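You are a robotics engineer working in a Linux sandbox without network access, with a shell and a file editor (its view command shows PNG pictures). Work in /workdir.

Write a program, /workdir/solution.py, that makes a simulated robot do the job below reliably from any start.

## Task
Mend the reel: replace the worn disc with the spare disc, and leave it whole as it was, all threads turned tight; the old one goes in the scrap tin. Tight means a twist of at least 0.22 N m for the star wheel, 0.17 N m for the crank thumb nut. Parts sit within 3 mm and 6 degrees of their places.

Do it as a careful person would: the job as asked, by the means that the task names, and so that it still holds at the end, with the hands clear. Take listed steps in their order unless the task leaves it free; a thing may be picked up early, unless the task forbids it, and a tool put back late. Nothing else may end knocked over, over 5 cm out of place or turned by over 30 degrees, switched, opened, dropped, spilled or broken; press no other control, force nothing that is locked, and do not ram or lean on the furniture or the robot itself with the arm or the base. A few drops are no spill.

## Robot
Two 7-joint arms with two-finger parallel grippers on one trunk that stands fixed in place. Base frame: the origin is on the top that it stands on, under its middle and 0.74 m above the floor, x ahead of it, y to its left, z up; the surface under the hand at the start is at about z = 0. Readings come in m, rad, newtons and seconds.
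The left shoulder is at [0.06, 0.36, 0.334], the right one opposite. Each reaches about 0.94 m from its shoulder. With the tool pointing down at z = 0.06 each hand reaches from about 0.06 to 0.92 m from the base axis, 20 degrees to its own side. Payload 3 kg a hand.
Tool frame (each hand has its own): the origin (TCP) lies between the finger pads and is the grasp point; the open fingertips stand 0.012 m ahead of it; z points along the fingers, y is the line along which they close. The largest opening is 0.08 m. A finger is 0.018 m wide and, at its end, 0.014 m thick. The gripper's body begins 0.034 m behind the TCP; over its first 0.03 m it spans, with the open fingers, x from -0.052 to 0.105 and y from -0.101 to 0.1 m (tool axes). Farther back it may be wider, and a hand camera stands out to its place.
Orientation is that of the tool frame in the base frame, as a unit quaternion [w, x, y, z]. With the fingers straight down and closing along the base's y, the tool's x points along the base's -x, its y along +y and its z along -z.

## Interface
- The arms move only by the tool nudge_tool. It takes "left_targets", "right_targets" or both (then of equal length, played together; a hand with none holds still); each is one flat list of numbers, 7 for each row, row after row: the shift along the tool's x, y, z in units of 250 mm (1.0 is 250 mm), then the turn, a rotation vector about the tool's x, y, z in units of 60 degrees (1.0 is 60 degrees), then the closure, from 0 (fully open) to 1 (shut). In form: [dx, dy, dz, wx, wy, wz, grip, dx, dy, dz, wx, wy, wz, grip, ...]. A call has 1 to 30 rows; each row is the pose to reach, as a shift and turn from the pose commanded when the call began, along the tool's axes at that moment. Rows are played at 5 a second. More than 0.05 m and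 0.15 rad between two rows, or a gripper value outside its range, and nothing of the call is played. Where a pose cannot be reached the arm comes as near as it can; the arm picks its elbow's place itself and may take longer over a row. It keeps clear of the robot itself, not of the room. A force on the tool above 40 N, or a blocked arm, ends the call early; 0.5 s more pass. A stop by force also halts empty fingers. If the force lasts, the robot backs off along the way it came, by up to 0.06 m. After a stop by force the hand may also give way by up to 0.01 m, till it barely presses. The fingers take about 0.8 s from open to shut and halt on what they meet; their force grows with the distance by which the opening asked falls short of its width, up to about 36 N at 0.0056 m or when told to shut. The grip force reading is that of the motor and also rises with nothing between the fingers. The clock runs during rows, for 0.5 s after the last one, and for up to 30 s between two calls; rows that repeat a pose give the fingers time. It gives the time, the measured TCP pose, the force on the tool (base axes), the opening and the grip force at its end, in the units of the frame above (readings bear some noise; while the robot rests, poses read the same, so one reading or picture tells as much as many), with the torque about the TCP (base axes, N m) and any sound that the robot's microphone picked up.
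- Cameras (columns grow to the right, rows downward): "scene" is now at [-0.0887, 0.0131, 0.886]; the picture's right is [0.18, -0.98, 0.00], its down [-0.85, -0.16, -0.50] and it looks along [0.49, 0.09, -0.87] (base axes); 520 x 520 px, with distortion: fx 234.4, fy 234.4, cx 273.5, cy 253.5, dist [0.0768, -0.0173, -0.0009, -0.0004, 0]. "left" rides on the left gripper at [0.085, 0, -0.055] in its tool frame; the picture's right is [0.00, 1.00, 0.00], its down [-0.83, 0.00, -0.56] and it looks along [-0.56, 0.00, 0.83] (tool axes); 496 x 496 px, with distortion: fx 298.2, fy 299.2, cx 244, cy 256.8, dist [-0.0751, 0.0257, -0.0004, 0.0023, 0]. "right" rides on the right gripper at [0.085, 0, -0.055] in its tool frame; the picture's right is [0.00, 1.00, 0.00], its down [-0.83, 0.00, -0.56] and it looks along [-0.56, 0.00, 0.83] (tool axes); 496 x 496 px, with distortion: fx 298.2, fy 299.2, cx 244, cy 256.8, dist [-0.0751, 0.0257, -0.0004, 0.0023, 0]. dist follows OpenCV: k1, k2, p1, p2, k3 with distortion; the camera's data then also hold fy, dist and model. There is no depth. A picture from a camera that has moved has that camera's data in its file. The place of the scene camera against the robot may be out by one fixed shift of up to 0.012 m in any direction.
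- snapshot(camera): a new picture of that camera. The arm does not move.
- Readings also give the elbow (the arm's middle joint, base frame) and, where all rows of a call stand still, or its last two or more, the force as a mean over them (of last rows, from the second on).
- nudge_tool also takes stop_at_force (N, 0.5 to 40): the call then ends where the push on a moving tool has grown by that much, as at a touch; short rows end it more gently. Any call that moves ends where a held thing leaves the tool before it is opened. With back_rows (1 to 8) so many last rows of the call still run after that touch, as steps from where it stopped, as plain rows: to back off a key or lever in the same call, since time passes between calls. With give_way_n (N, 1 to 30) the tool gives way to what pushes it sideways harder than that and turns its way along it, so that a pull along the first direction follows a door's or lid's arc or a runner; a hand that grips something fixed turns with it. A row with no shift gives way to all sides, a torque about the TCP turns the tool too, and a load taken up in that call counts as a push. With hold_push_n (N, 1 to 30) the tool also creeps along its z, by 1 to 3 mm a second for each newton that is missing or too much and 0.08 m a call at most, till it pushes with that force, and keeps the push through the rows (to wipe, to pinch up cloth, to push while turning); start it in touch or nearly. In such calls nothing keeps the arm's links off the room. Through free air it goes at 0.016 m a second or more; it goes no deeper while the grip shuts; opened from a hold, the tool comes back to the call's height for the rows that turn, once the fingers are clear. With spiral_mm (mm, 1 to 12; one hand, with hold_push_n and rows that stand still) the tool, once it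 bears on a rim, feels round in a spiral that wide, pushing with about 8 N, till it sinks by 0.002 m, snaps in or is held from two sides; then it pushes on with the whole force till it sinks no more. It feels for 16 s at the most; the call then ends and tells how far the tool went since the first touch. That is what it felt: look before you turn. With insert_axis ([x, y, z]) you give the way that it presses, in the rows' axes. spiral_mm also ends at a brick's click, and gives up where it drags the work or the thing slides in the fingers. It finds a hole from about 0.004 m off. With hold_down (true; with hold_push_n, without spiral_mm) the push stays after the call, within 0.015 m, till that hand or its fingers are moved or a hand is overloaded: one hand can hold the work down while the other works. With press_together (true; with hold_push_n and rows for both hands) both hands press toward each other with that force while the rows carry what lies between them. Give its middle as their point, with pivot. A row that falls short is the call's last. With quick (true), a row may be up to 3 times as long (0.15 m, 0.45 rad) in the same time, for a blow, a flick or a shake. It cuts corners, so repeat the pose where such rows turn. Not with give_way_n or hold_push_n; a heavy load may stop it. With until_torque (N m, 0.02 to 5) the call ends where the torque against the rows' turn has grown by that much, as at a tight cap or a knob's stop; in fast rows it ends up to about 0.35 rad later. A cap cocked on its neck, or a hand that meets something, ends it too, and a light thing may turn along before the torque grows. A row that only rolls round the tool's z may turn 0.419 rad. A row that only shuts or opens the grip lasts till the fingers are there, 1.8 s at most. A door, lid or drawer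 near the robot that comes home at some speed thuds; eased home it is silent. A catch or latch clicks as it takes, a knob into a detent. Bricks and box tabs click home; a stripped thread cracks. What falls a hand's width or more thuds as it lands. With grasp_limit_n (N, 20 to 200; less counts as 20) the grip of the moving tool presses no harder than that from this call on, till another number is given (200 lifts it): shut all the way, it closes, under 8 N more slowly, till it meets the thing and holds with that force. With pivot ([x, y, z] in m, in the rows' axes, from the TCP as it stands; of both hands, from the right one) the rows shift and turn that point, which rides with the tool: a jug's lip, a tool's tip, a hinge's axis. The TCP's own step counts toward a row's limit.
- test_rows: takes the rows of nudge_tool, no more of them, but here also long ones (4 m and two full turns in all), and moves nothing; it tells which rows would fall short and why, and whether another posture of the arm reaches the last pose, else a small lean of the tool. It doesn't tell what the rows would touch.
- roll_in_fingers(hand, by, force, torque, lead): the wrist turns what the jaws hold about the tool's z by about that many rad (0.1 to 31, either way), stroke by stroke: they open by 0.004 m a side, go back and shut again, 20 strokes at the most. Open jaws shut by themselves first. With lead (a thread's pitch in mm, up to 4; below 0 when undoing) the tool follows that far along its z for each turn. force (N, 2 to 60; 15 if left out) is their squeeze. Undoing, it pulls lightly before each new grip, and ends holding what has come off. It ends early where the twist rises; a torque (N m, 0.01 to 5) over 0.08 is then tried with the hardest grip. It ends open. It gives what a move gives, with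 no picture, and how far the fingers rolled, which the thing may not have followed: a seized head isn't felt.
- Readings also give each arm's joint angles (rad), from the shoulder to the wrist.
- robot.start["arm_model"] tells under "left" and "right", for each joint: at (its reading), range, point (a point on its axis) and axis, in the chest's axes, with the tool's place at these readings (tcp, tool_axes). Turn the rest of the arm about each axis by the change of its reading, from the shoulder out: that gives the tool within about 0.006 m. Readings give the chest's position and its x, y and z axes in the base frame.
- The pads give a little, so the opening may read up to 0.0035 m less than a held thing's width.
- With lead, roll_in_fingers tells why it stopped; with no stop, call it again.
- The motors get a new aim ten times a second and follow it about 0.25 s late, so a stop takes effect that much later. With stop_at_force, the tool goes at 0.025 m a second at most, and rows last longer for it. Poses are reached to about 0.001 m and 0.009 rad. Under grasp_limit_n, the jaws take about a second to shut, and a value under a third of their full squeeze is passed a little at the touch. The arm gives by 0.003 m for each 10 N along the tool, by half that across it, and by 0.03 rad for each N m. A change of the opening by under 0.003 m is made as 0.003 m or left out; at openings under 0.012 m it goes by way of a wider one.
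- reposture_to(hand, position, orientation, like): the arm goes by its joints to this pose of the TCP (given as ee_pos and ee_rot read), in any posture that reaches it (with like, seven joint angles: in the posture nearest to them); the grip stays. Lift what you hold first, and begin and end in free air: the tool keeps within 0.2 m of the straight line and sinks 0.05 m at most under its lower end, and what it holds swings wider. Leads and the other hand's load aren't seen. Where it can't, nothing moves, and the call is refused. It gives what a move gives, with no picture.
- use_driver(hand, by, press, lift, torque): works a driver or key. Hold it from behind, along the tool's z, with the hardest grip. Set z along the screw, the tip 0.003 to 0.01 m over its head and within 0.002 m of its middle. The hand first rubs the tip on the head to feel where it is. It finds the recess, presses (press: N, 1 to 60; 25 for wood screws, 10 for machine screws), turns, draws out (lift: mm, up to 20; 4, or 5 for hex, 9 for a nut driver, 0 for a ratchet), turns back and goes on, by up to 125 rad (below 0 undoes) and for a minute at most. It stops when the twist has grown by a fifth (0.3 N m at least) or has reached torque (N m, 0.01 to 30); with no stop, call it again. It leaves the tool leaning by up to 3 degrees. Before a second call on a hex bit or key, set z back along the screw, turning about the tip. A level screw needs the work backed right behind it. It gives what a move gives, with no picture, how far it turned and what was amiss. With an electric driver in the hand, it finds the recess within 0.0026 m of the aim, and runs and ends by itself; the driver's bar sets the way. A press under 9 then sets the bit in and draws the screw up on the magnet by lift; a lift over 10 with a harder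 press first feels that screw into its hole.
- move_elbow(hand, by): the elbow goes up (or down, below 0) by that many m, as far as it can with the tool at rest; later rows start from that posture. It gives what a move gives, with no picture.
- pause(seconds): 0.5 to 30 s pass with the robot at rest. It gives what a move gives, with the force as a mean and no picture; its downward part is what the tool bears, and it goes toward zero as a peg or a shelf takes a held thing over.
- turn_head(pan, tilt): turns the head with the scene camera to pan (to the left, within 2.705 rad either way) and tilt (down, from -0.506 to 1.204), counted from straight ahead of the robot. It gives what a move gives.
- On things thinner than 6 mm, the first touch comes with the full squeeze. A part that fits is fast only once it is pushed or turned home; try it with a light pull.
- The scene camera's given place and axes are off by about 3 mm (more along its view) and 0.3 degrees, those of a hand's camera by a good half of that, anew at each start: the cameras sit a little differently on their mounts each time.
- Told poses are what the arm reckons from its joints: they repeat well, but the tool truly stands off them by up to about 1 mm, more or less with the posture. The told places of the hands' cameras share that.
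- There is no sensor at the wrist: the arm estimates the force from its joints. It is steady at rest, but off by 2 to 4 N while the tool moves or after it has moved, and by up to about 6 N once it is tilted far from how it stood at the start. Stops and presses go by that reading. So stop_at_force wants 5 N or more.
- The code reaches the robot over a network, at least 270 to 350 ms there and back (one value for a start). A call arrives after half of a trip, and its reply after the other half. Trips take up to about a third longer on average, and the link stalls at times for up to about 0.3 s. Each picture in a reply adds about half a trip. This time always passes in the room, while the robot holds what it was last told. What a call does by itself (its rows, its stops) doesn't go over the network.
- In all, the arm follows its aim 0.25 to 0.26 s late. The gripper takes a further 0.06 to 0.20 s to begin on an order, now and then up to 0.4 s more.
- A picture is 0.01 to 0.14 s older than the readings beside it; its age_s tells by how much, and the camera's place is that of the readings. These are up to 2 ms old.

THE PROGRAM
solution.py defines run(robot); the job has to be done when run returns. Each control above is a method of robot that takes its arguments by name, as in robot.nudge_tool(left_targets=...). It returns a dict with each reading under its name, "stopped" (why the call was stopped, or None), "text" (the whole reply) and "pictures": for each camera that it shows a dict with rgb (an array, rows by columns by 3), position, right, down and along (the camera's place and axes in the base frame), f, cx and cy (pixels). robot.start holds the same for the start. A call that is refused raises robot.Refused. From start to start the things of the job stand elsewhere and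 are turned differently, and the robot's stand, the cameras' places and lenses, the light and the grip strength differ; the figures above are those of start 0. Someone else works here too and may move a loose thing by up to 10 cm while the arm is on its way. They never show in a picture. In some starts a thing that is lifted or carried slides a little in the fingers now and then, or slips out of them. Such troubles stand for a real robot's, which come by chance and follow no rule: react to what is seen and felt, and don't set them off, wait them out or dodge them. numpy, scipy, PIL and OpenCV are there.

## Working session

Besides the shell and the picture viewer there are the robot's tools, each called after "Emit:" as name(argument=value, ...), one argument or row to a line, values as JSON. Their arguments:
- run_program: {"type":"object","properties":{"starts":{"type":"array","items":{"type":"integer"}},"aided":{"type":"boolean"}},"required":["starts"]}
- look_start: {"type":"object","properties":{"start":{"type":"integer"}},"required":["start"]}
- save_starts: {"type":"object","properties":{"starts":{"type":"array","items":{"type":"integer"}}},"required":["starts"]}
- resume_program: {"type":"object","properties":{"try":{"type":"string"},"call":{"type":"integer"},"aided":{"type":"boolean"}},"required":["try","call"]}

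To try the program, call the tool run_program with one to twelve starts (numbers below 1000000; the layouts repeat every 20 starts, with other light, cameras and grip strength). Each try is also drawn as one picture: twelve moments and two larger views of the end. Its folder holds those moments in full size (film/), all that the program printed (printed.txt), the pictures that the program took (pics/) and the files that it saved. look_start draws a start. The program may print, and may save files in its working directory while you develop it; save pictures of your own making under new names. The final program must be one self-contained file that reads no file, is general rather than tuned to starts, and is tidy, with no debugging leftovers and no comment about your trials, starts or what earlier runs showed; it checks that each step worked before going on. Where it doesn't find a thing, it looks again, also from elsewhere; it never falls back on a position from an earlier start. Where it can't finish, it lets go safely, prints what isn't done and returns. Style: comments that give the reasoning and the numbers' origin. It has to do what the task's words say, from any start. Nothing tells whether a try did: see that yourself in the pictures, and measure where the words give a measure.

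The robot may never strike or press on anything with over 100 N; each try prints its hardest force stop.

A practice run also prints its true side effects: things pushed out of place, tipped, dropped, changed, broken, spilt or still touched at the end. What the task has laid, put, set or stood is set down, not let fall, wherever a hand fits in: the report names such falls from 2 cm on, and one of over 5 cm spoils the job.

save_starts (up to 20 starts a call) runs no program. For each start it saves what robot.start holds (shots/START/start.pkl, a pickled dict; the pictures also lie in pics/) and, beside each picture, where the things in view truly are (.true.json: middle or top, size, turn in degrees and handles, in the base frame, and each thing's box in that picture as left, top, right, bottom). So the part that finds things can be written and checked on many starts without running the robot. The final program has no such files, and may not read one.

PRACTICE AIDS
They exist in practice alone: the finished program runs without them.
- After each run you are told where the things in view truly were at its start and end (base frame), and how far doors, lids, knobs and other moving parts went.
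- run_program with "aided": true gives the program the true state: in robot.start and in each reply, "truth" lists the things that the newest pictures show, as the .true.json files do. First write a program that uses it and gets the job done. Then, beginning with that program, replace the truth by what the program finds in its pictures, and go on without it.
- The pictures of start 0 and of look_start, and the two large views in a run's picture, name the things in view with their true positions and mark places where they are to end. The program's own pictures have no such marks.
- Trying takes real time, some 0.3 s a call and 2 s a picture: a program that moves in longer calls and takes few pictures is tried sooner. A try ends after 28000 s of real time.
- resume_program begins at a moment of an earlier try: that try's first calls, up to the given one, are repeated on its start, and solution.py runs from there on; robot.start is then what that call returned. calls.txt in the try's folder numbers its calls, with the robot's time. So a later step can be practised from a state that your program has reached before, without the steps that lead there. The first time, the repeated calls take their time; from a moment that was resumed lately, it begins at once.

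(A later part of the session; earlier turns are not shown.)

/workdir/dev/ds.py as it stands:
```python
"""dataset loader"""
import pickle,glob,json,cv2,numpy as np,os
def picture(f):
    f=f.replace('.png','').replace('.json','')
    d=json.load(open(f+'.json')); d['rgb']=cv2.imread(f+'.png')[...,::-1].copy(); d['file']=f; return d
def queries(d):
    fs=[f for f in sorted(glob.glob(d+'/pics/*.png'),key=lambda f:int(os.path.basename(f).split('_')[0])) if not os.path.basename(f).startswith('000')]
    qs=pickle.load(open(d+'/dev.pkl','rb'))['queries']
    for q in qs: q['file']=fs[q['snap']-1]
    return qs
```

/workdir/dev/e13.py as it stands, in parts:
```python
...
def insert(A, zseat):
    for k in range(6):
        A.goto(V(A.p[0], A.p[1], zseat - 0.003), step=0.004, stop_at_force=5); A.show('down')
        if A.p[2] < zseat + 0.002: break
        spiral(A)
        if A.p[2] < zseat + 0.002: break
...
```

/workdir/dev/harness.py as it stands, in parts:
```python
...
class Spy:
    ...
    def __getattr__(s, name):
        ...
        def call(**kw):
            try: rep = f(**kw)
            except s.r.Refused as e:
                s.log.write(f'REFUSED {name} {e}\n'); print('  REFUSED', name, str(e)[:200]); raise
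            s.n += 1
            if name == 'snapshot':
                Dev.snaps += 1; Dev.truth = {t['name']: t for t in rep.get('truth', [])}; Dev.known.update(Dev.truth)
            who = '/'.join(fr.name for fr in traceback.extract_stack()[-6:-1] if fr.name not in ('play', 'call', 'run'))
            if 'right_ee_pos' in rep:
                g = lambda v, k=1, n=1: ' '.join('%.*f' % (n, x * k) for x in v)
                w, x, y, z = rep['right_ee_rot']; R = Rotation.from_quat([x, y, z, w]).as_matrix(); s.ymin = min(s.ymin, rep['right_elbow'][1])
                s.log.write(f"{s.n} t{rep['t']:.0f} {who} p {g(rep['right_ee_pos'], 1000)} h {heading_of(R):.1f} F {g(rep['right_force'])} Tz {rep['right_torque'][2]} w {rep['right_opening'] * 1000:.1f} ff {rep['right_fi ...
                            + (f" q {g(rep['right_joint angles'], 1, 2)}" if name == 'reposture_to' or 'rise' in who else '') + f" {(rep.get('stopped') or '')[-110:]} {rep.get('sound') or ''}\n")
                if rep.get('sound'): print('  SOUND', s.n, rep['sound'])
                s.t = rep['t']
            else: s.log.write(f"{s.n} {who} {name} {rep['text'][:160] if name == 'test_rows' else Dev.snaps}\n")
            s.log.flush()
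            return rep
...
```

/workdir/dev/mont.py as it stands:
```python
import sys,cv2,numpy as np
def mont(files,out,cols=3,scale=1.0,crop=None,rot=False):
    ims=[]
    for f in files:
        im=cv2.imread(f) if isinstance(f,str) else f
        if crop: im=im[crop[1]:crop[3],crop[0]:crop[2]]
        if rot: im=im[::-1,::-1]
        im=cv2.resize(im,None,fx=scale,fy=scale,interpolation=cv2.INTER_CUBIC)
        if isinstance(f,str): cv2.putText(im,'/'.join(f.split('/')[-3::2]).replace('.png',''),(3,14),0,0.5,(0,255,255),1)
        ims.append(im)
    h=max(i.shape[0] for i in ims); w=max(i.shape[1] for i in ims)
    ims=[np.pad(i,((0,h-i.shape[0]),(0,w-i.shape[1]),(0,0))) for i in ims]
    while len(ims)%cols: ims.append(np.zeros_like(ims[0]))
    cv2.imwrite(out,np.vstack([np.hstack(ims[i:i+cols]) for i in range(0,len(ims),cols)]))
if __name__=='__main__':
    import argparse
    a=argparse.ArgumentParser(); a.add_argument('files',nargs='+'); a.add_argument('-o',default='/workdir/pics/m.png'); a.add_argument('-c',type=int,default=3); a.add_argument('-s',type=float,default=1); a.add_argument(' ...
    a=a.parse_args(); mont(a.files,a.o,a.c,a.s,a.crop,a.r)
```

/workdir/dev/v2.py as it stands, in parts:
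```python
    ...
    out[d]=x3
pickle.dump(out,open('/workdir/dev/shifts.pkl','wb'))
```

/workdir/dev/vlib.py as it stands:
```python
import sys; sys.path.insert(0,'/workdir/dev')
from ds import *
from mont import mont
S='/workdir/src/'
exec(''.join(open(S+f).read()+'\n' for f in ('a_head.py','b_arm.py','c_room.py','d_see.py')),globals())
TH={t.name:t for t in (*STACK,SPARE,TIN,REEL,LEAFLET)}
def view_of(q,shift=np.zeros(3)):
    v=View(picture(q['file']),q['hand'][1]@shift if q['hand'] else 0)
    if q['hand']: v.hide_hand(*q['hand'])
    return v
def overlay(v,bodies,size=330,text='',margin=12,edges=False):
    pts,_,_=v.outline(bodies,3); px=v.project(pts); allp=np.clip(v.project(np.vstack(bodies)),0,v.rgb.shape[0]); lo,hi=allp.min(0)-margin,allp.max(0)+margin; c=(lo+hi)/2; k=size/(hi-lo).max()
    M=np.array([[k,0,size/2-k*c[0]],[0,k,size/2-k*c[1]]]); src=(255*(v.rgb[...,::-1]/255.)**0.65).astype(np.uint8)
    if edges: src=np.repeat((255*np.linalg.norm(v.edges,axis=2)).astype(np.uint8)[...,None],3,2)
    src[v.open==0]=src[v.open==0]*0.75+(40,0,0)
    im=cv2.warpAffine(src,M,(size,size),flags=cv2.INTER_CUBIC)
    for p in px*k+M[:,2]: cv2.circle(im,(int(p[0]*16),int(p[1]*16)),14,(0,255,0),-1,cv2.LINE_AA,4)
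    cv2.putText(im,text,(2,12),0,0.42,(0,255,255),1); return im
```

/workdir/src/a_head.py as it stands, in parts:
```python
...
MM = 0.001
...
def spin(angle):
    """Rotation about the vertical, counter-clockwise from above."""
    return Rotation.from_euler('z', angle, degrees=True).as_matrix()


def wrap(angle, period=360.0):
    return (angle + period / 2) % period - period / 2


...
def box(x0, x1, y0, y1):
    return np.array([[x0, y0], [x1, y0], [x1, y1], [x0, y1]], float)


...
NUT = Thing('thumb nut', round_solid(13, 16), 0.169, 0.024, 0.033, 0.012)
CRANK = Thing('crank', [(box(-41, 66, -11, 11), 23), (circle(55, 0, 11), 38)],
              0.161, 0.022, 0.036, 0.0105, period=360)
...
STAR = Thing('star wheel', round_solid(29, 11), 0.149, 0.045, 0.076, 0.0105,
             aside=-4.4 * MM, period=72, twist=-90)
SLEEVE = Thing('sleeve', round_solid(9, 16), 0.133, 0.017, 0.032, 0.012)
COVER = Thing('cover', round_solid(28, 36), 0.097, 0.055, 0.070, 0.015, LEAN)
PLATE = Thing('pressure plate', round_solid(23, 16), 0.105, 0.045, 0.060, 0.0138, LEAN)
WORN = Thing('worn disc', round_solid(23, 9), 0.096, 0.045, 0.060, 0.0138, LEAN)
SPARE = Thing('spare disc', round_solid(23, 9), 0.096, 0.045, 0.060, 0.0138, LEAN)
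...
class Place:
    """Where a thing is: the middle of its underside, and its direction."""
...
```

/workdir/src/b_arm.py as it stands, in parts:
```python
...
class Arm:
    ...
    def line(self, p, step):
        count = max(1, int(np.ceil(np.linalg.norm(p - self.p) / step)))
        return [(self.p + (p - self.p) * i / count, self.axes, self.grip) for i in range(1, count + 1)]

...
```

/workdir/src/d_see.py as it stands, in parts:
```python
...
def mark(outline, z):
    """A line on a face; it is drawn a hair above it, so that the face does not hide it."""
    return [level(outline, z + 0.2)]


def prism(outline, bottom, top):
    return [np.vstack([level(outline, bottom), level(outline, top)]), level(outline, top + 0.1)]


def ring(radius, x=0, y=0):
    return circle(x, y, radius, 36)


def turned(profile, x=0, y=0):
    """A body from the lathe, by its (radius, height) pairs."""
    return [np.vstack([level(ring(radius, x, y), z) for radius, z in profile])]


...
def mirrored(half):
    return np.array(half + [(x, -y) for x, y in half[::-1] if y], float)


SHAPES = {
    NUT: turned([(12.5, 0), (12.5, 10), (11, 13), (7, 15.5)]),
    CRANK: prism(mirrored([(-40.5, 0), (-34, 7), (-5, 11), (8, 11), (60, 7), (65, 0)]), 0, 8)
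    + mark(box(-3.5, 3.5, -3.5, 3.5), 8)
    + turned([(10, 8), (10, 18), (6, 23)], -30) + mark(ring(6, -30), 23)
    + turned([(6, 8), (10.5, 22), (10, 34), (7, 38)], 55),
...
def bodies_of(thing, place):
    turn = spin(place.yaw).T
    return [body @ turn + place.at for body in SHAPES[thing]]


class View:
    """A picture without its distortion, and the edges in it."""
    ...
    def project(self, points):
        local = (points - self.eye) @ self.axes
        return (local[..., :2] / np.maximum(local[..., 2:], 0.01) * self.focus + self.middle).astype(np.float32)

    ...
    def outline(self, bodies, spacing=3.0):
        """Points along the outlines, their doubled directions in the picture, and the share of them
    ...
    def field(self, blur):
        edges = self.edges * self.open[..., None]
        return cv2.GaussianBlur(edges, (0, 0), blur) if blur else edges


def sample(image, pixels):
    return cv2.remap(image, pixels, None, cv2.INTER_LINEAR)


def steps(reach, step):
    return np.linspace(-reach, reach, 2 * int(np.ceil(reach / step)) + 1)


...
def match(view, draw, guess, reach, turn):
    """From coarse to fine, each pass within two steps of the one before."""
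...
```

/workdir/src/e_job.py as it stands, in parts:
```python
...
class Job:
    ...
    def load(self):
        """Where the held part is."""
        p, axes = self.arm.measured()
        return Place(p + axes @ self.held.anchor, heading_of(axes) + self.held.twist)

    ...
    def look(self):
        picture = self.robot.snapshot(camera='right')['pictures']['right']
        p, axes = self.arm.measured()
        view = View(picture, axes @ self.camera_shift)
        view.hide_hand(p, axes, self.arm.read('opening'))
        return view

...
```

View /workdir/pics/m1.png

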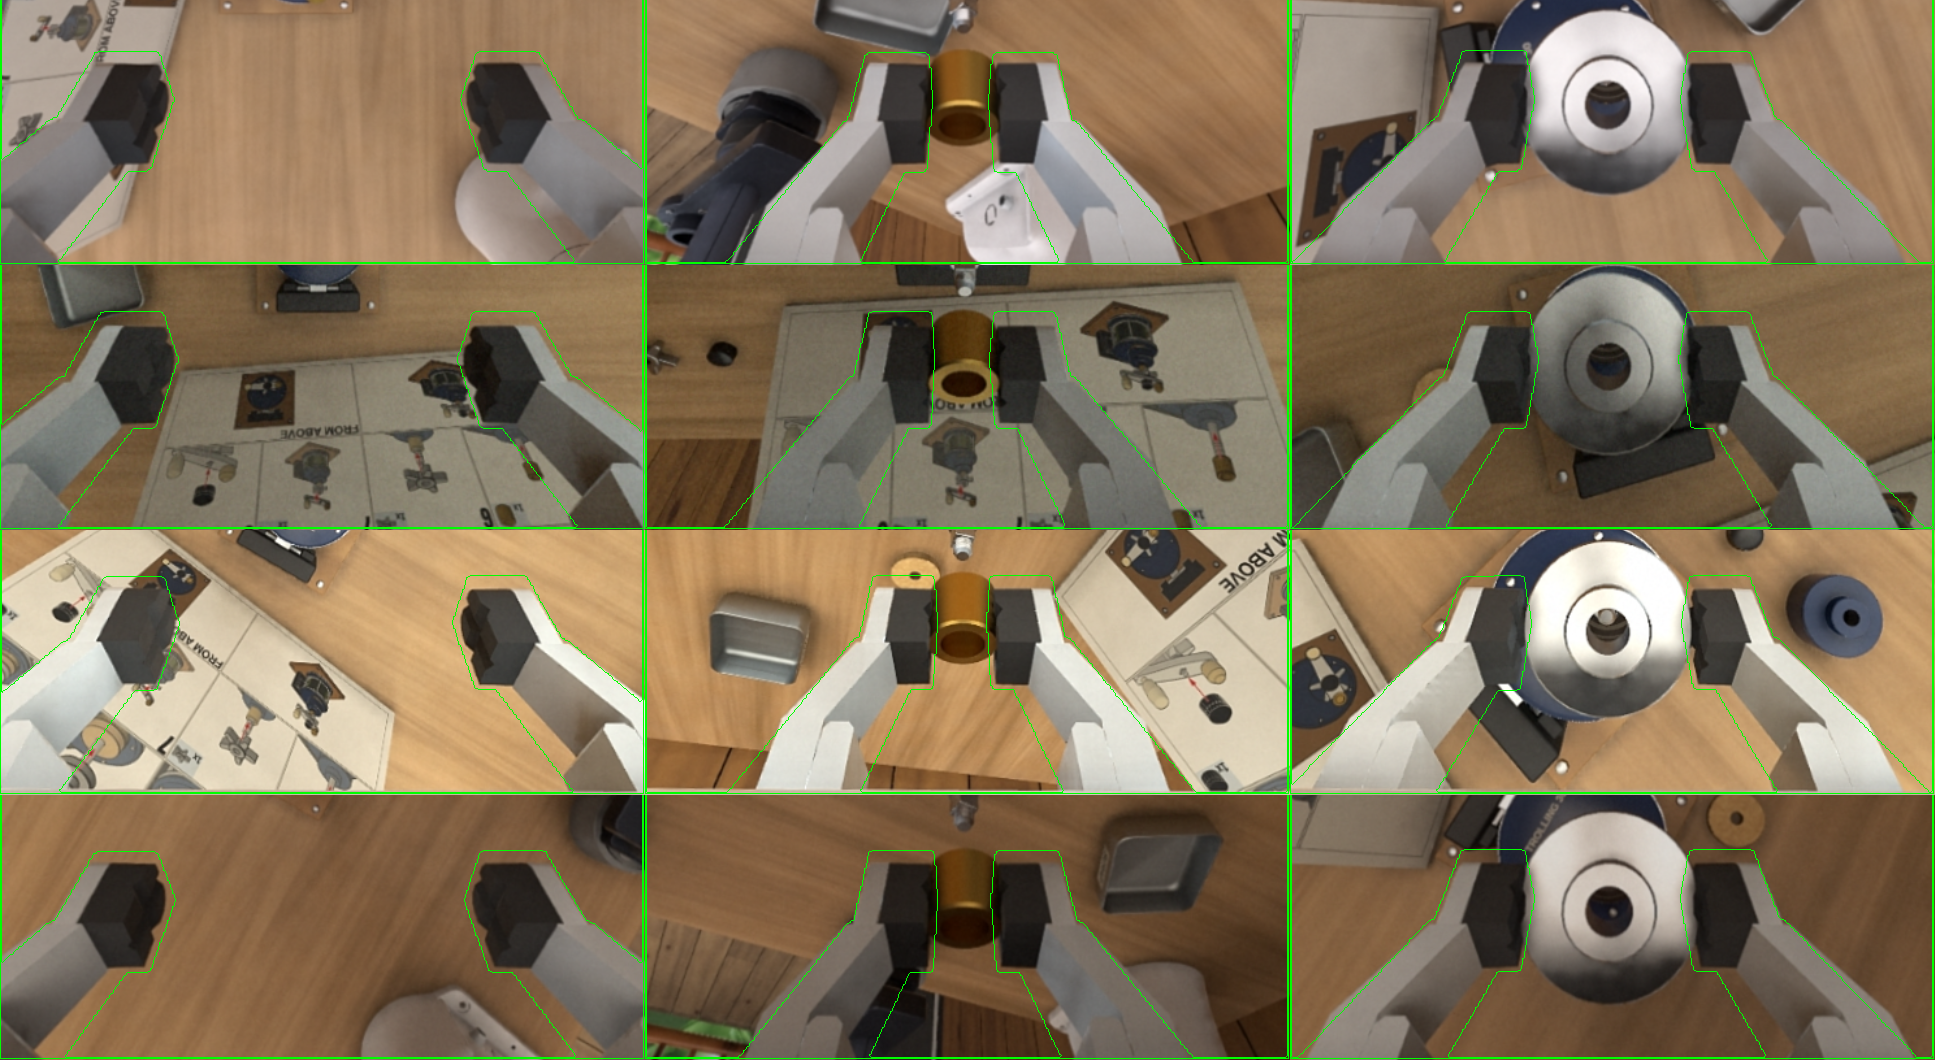

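```bash
cd /workdir && python3 - <<'EOF'
import sys; sys.path.insert(0,'/workdir/dev')
from vlib import *
sh=pickle.load(open('/workdir/dev/shifts.pkl','rb')); ims=[]
d='/workdir/data/029_start34'; qs=queries(d)
for q,x0 in ((qs[1],340),([q for q in qs if q['thing']=='sleeve'][1],265),(qs[1],30),([q for q in qs if q['thing']=='sleeve'][1],100)):
    v=view_of(q,sh[d]); k=7; im=cv2.resize((255*(v.rgb[325:445,x0:x0+125,::-1]/255.)**.6).astype(np.uint8),None,fx=k,fy=k,interpolation=cv2.INTER_CUBIC)
    for a in range(0,125,10): cv2.putText(im,str(x0+a),(a*k,12),0,.4,(255,0,0)); cv2.line(im,(a*k+3,14),(a*k+3,24),(255,0,0))
    for a in range(5,120,10): cv2.putText(im,str(325+a),(0,a*k+7),0,.4,(255,0,0)); cv2.line(im,(28,a*k+3),(38,a*k+3),(255,0,0))
    print(q['hand'][2],v.middle,v.focus); ims.append(im)
mont(ims,'/workdir/pics/m1.png',2)
EOF
```

```text
0.08 [244.  256.8] [298.2 299.2]
0.0321 [244.  256.8] [298.2 299.2]
0.08 [244.  256.8] [298.2 299.2]
0.0321 [244.  256.8] [298.2 299.2]
```

View /workdir/pics/m1.png

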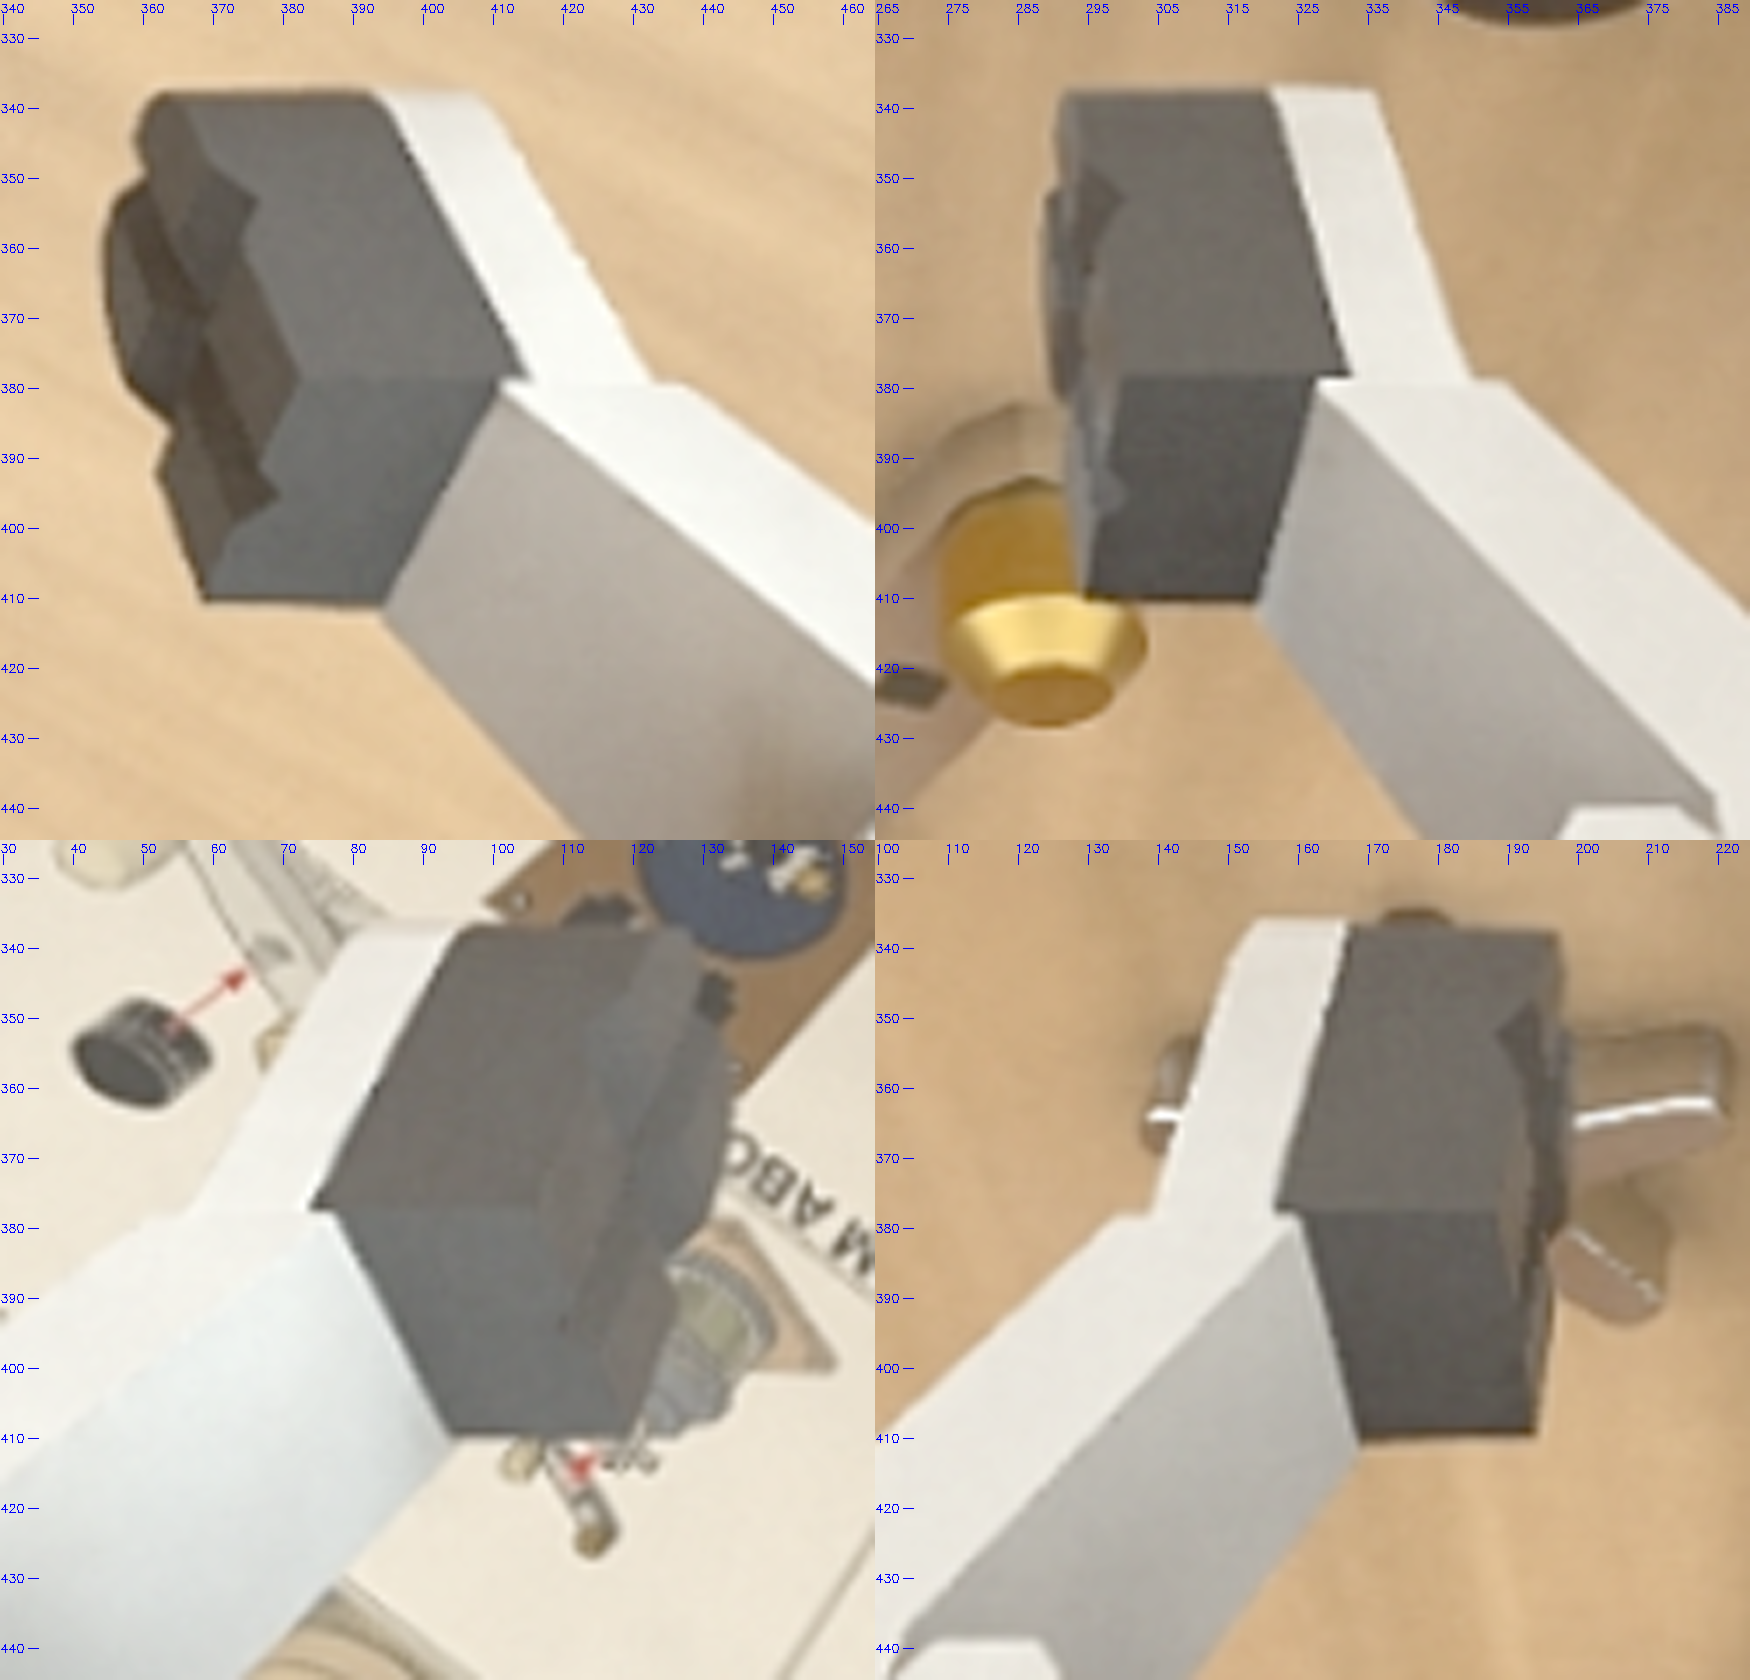

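```bash
cd /workdir && cat > dev/v3.py <<'EOF'
from vlib import *
from scipy.optimize import least_squares, minimize
sh=pickle.load(open('/workdir/dev/shifts.pkl','rb'))
d='/workdir/data/029_start34'; qs=queries(d); q80=qs[1]; q32=[q for q in qs if q['thing']=='sleeve'][1]
obs=[(q80,1,[(363,337.5),(392.5,337.5),(414.5,378.5),(411,379),(394,411),(368.5,410.5)]),(q32,1,[(291,337.5),(321,337),(332.3,378.5),(327.5,379),(319,411),(294.5,410.5)]),
(q80,-1,[(127,337),(94.7,336.5),(73.5,377.5),(77,378),(94,410),(119,410)]),(q32,-1,[(197,337.5),(166.8,336.5),(156.5,377.7),(160,378),(168.5,411),(193.5,410)])]
vs=[view_of(q,sh[d]) for q,_,_ in obs]
def res(x):
    P=x.reshape(6,3)*MM; r=[]
    for v,(q,s,px) in zip(vs,obs):
        p,ax,o=q['hand']; W=p+(P+[0,o/2,0])*[1,s,1]@ax.T; l=(W-v.eye)@v.axes; r.append(l[:,:2]/l[:,2:]*v.focus+v.middle-px)
    return np.ravel(r)
r=least_squares(res,np.tile([0,5,0.],6)); print(r.x.reshape(6,3).round(2),np.abs(r.fun).max()); P0=r.x.reshape(6,3)
def pad_fit(v,hand,P,x0=np.zeros(3)):
    p,ax,o=hand; eye=v.eye.copy(); v.open[:]=1
    segs=[(0,1),(1,2),(3,4),(4,5)]; t=np.linspace(0.12,0.88,10)[:,None]
    pts=np.vstack([p+((P[a]+(P[b]-P[a])*t)*MM+[0,o/2,0])*[1,s,1]@ax.T for s in(1,-1) for a,b in segs])
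    px=v.project(pts).reshape(-1,10,2); w=px[:,-1]-px[:,0]; w/=np.linalg.norm(w,axis=1)[:,None]; x,y=np.repeat(w,10,0).T; dbl=np.c_[y*y-x*x,-2*x*y]
    best=x0
    for reach,step,blur in((6,.6,2),(1.2,.2,1),(.5,.1,0)):
        g=np.stack(np.meshgrid(*[steps(reach,step)]*3),-1).reshape(-1,3)*MM+best
        sc=(sample(v.field(blur),v.project(pts-(g@ax.T)[:,None]))*dbl).sum(2).mean(1); best=g[sc.argmax()]
    return best,sc.max()
if __name__=='__main__':
    for d in sh:
        qs=queries(d); R=[]
        for q in qs[1:]:
            if q['held'] or q['hand'][2]<0.058: continue
            v=View(picture(q['file'])); b,s=pad_fit(v,q['hand'],P0); R.append(np.r_[b*1e3,s])
        R=np.array(R); print(d[-12:],len(R),'truth',(sh[d]*1e3).round(2),'pads',np.median(R,0).round(2),'sd',R.std(0).round(2),'first',R[0].round(2))
    R=[]
    for i in range(20):
        st=pickle.load(open(f'/workdir/shots/{i}/start.pkl','rb'))
        for side in('right','left'):
            w,x,y,z=st[side+'_ee_rot']; hand=(np.array(st[side+'_ee_pos']),Rotation.from_quat([x,y,z,w]).as_matrix(),st[side+'_opening'])
            b,s=pad_fit(View(st['pictures'][side]),hand,P0); R.append(np.r_[b*1e3,s])
    R=np.array(R); print(R[::2].round(2)); print(R.mean(0),R.std(0))
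EOF
python3 dev/v3.py
```

```text
[[ 6.67 -0.16 10.89]
 [ 7.75  9.69 10.17]
 [ 8.09  9.46 -5.32]
 [ 8.59  8.07 -5.8 ]
 [-8.7   8.08 -5.75]
 [-9.19  0.25 -5.32]] 2.3467001438253874
/029_start18 34 truth [-1.58 -0.84  2.41] pads [-1.55 -1.1   1.8   0.79] sd [0.22 0.22 0.18 0.05] first [-1.8  -0.8   2.    0.78]
/029_start29 34 truth [-0.73 -1.21  0.22] pads [ 0.3  -1.4  -0.6   0.79] sd [0.19 0.14 0.21 0.04] first [ 0.3  -1.4  -0.4   0.81]
/029_start34 31 truth [ 0.61 -1.07 -1.97] pads [ 0.8  -1.1  -1.8   0.75] sd [0.21 0.32 0.26 0.06] first [ 0.5  -1.6  -2.    0.61]
a/029_start7 27 truth [-1.92 -1.4   4.01] pads [-3.2  -1.5   4.6   0.83] sd [0.24 0.22 0.16 0.05] first [-3.5  -1.2   4.7   0.85]
[[-0.4  -0.9   0.7   0.78]
 [-1.   -0.3  -0.3   0.81]
 [-2.8  -3.3   1.5   0.82]
 [-0.5  -1.5   2.1   0.78]
 [ 0.3  -2.5   0.    0.74]
 [ 0.2  -1.8   0.2   0.79]
 [-1.9  -1.2   3.8   0.78]
 [-3.4  -1.6   4.3   0.77]
 [ 0.3  -0.9   0.6   0.72]
 [-1.   -1.2  -0.2   0.74]
 [-2.5  -1.1   1.2   0.83]
 [ 0.1  -2.9  -1.6   0.74]
 [-2.3  -1.3  -1.5   0.71]
 [-0.4  -1.3   3.    0.77]
 [ 0.4   1.   -3.    0.83]
 [-0.4  -0.4   0.1   0.82]
 [ 1.7  -1.6  -1.    0.62]
 [ 1.7  -0.5  -5.1   0.82]
 [-1.5  -1.5   2.    0.74]
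 [ 2.5  -1.2  -1.8   0.73]]
[-0.69       -0.055      -0.6         0.76767305] [1.5091057  1.70879343 2.2723336  0.04439385]
```

```bash
cd /workdir && python3 - <<'EOF'
import pickle,numpy as np
pickle.dump({'/workdir/data/029_start18':np.array([-1.55,-1.1,1.8])*1e-3,'/workdir/data/029_start29':np.array([.3,-1.4,-.6])*1e-3,'/workdir/data/029_start34':np.array([.8,-1.1,-1.8])*1e-3,'/workdir/data/029_start7':np.array([-3.2,-1.5,4.6])*1e-3},open('/workdir/dev/shifts.pkl','wb'))
EOF
cat > dev/v4.py <<'EOF'
from vlib import *
sh=pickle.load(open('/workdir/dev/shifts.pkl','rb'))
def nut(p): return turned([(p[0],0),(p[1],p[2]),(p[3],p[4]),(p[5],p[6])])
def crank(p): return (prism(mirrored([(p[0],0),(p[1],p[2]),(p[3],p[4]),(p[5],p[6]),(p[7],p[8]),(p[9],0)]),0,p[10])+mark(box(-p[11],p[11],-p[11],p[11]),p[10])
   +turned([(p[12],8),(p[12],p[13]),(p[14],p[15])],p[16])+mark(ring(p[14],p[16]),p[15])+turned([(p[17],8),(p[18],p[19]),(p[20],p[21]),(p[22],p[23])],p[24]))
def star(p): return [body@spin(a).T for a in range(0,360,72) for body in prism(mirrored([(8,p[0]),(p[1],p[2]),(p[3],p[4])]),p[9],p[5])]+prism(ring(p[6]),0,p[7])+mark(ring(p[8]),p[7])
def sleeve(p): return prism(ring(p[0]),0,p[1])+mark(ring(p[2]),p[1])
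def cover(p): return prism(ring(p[0]),0,p[1])+prism(ring(p[2]),p[1],p[3])+mark(ring(p[4]),p[3])
M={'nut':(NUT,nut,[12.5,13,11,11.5,14,7,16]),'crank':(CRANK,crank,[-40.5,-34,7,-5,11,8,11,60,7,66,8,3.5,10,18,6,23,-30,6,11,22,10.5,34,7,38,55]),
'star':(STAR,star,[4.3,26.5,3,28,1.5,9,11.5,11,5.3,0]),'sleeve':(SLEEVE,sleeve,[9,16,5.5]),'cover':(COVER,cover,[27.5,26,13,36,5.5]),'plate':(PLATE,cover,[23,8,11,16,5.5]),'worn':(WORN,sleeve,[23,9,5.5]),'spare':(SPARE,sleeve,[23,9,5.5])}
def score(v,bodies,f):
    pts,dbl,_=v.outline(bodies,3); return (sample(f,v.project(pts)[None])*dbl).sum(2).mean() if len(pts) else 0
for name in sys.argv[1:]:
    th,fn,p=M[name]; p=np.array(p,float); items=[]
    for d in sh:
        for q in queries(d):
            if q['thing']==th.name and q['true'] and q['kind']=='near' and q['hand'][0][2]<0.25 and not (name=='crank' and q['hand'][0][2]<0.03 and q['held']): v=view_of(q,sh[d]); items.append([v,Place(*q['true']),Place(*q['true'])])
    for blur,st in((1.5,1.0),(1.0,.5),(0.5,.25)):
        SHAPES[th]=fn(p)
        for it in items: it[2]=match(it[0],lambda pl:bodies_of(th,pl),it[1],0.0015 if blur<1.5 else 0.0001,1 if th.period else 0)[1] if blur<1.5 else it[1]
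        F=[it[0].field(blur) for it in items]
        def tot(p):
            SHAPES[th]=fn(p); return np.mean([score(v,bodies_of(th,pl),f) for (v,_,pl),f in zip(items,F)])
        b=tot(p)
        for rep in range(3):
            for i in range(len(p)):
                for sg in(1,-1):
                    p2=p.copy(); p2[i]+=sg*st; s=tot(p2)
                    if s>b+3e-4: p,b=p2,s; break
        print(name,blur,'%.3f'%b,p.tolist(),flush=True)
    SHAPES[th]=fn(p); R=[];ims=[]
    for v,t,_ in items:
        s,pl=match(v,lambda pl:bodies_of(th,pl),t,0.006,10 if th.period else 0); away=(t.at-v.eye)*[1,1,0]; away/=np.linalg.norm(away); e=(pl.at-t.at)*1e3
        R.append([s,e@away,np.cross(away,e)[2],wrap(pl.yaw-t.yaw,th.period or 1e-3)]); ims.append(overlay(v,bodies_of(th,pl),text='%.2f'%s))
    R=np.array(R); print(' mean',R.mean(0).round(2),'sd',R.std(0).round(2),'min',R.min(0).round(2),'max',R.max(0).round(2)); mont(ims[::2][:18],f'/workdir/pics/f_{name}.png',6)
EOF
(timeout 560 python3 dev/v4.py crank > /tmp/a.txt &  timeout 560 python3 dev/v4.py nut sleeve cover plate worn spare star > /tmp/b.txt; wait); cat /tmp/a.txt /tmp/b.txt
```

```text
crank 1.5 0.234 [-41.5, -34.0, 9.0, -6.0, 11.0, 9.0, 11.0, 61.0, 7.0, 65.0, 9.0, 3.5, 10.0, 18.0, 6.0, 23.0, -31.0, 9.0, 10.0, 24.0, 9.5, 35.0, 7.0, 39.0, 53.0]
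crank 1.0 0.378 [-41.0, -34.0, 9.0, -6.0, 11.0, 9.0, 11.0, 61.0, 7.0, 65.0, 9.0, 3.5, 9.5, 18.5, 6.0, 23.0, -31.0, 8.5, 10.5, 25.5, 9.5, 35.5, 7.0, 39.0, 53.0]
crank 0.5 0.483 [-41.0, -34.0, 9.0, -6.0, 11.0, 9.0, 11.0, 61.0, 7.0, 65.0, 9.0, 3.5, 9.75, 18.5, 6.0, 23.0, -31.0, 8.5, 10.5, 26.0, 9.25, 36.0, 6.5, 39.0, 52.75]
 mean [ 0.53 -0.31 -0.    0.  ] sd [0.09 0.57 0.45 0.25] min [ 0.3  -1.35 -0.74 -0.57] max [0.64 0.56 0.86 0.3 ]
nut 1.5 0.340 [11.5, 13.0, 11.0, 11.5, 14.0, 7.0, 16.0]
nut 1.0 0.483 [11.5, 13.0, 11.5, 11.5, 14.0, 7.0, 16.0]
nut 0.5 0.585 [11.5, 13.0, 11.5, 11.5, 14.0, 7.0, 16.0]
 mean [ 0.62 -0.19 -0.06  0.  ] sd [0.06 0.73 0.46 0.  ] min [ 0.5  -1.85 -1.03  0.  ] max [0.7  1.14 0.94 0.  ]
sleeve 1.5 0.291 [8.0, 16.0, 5.5]
sleeve 1.0 0.418 [8.5, 16.0, 5.5]
sleeve 0.5 0.537 [8.25, 16.0, 5.25]
 mean [ 0.59  0.08 -0.02  0.  ] sd [0.1  0.67 0.41 0.  ] min [ 0.31 -1.22 -0.72  0.  ] max [0.71 0.79 0.99 0.  ]
cover 1.5 0.314 [27.5, 26.0, 13.0, 36.0, 5.5]
cover 1.0 0.452 [27.5, 25.5, 12.5, 37.0, 5.5]
cover 0.5 0.556 [27.5, 25.5, 12.5, 36.75, 5.25]
 mean [0.59 0.23 0.03 0.  ] sd [0.1  0.42 0.48 0.  ] min [ 0.36 -0.85 -0.76  0.  ] max [0.75 1.03 1.07 0.  ]
plate 1.5 0.297 [23.0, 7.0, 11.0, 16.0, 5.5]
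plate 1.0 0.461 [23.0, 6.5, 10.5, 15.5, 5.5]
plate 0.5 0.598 [22.75, 7.0, 10.25, 15.75, 5.25]
 mean [ 0.66  0.55 -0.32  0.  ] sd [0.08 0.5  0.51 0.  ] min [ 0.46 -0.62 -1.15  0.  ] max [0.79 1.14 0.96 0.  ]
worn 1.5 0.349 [23.0, 9.0, 5.5]
worn 1.0 0.457 [23.0, 8.5, 5.5]
worn 0.5 0.586 [22.75, 8.5, 5.5]
 mean [ 0.64  0.35 -0.1   0.  ] sd [0.07 0.37 0.44 0.  ] min [ 0.48 -0.46 -0.96  0.  ] max [0.78 1.16 1.04 0.  ]
spare 1.5 0.299 [23.0, 9.0, 5.5]
spare 1.0 0.435 [22.5, 9.5, 5.5]
spare 0.5 0.547 [22.5, 9.5, 5.5]
 mean [ 0.59  0.28 -0.17  0.  ] sd [0.14 0.59 0.52 0.  ] min [ 0.34 -1.16 -1.3   0.  ] max [0.75 1.49 0.83 0.  ]
star 1.5 0.240 [5.3, 25.5, 3.0, 27.0, 1.5, 9.0, 11.5, 11.0, 5.3, 1.0]
star 1.0 0.333 [5.3, 26.0, 3.0, 27.0, 1.5, 9.0, 11.5, 11.0, 5.3, 0.5]
star 0.5 0.406 [5.05, 26.0, 3.0, 27.0, 1.5, 9.0, 11.5, 11.0, 5.3, 0.25]
 mean [ 0.43  0.11 -0.06 -0.15] sd [0.07 0.81 0.47 0.47] min [ 0.34 -1.93 -0.97 -1.05] max [0.55 1.62 0.88 0.61]
```

```bash
cd /workdir && python3 - <<'EOF'
import cv2,numpy as np
a=[cv2.imread(f'pics/f_{n}.png')[:660] for n in ('crank','nut','star')]
cv2.imwrite('pics/m1.png',np.vstack(a))
EOF
```

```text
(no output)
```

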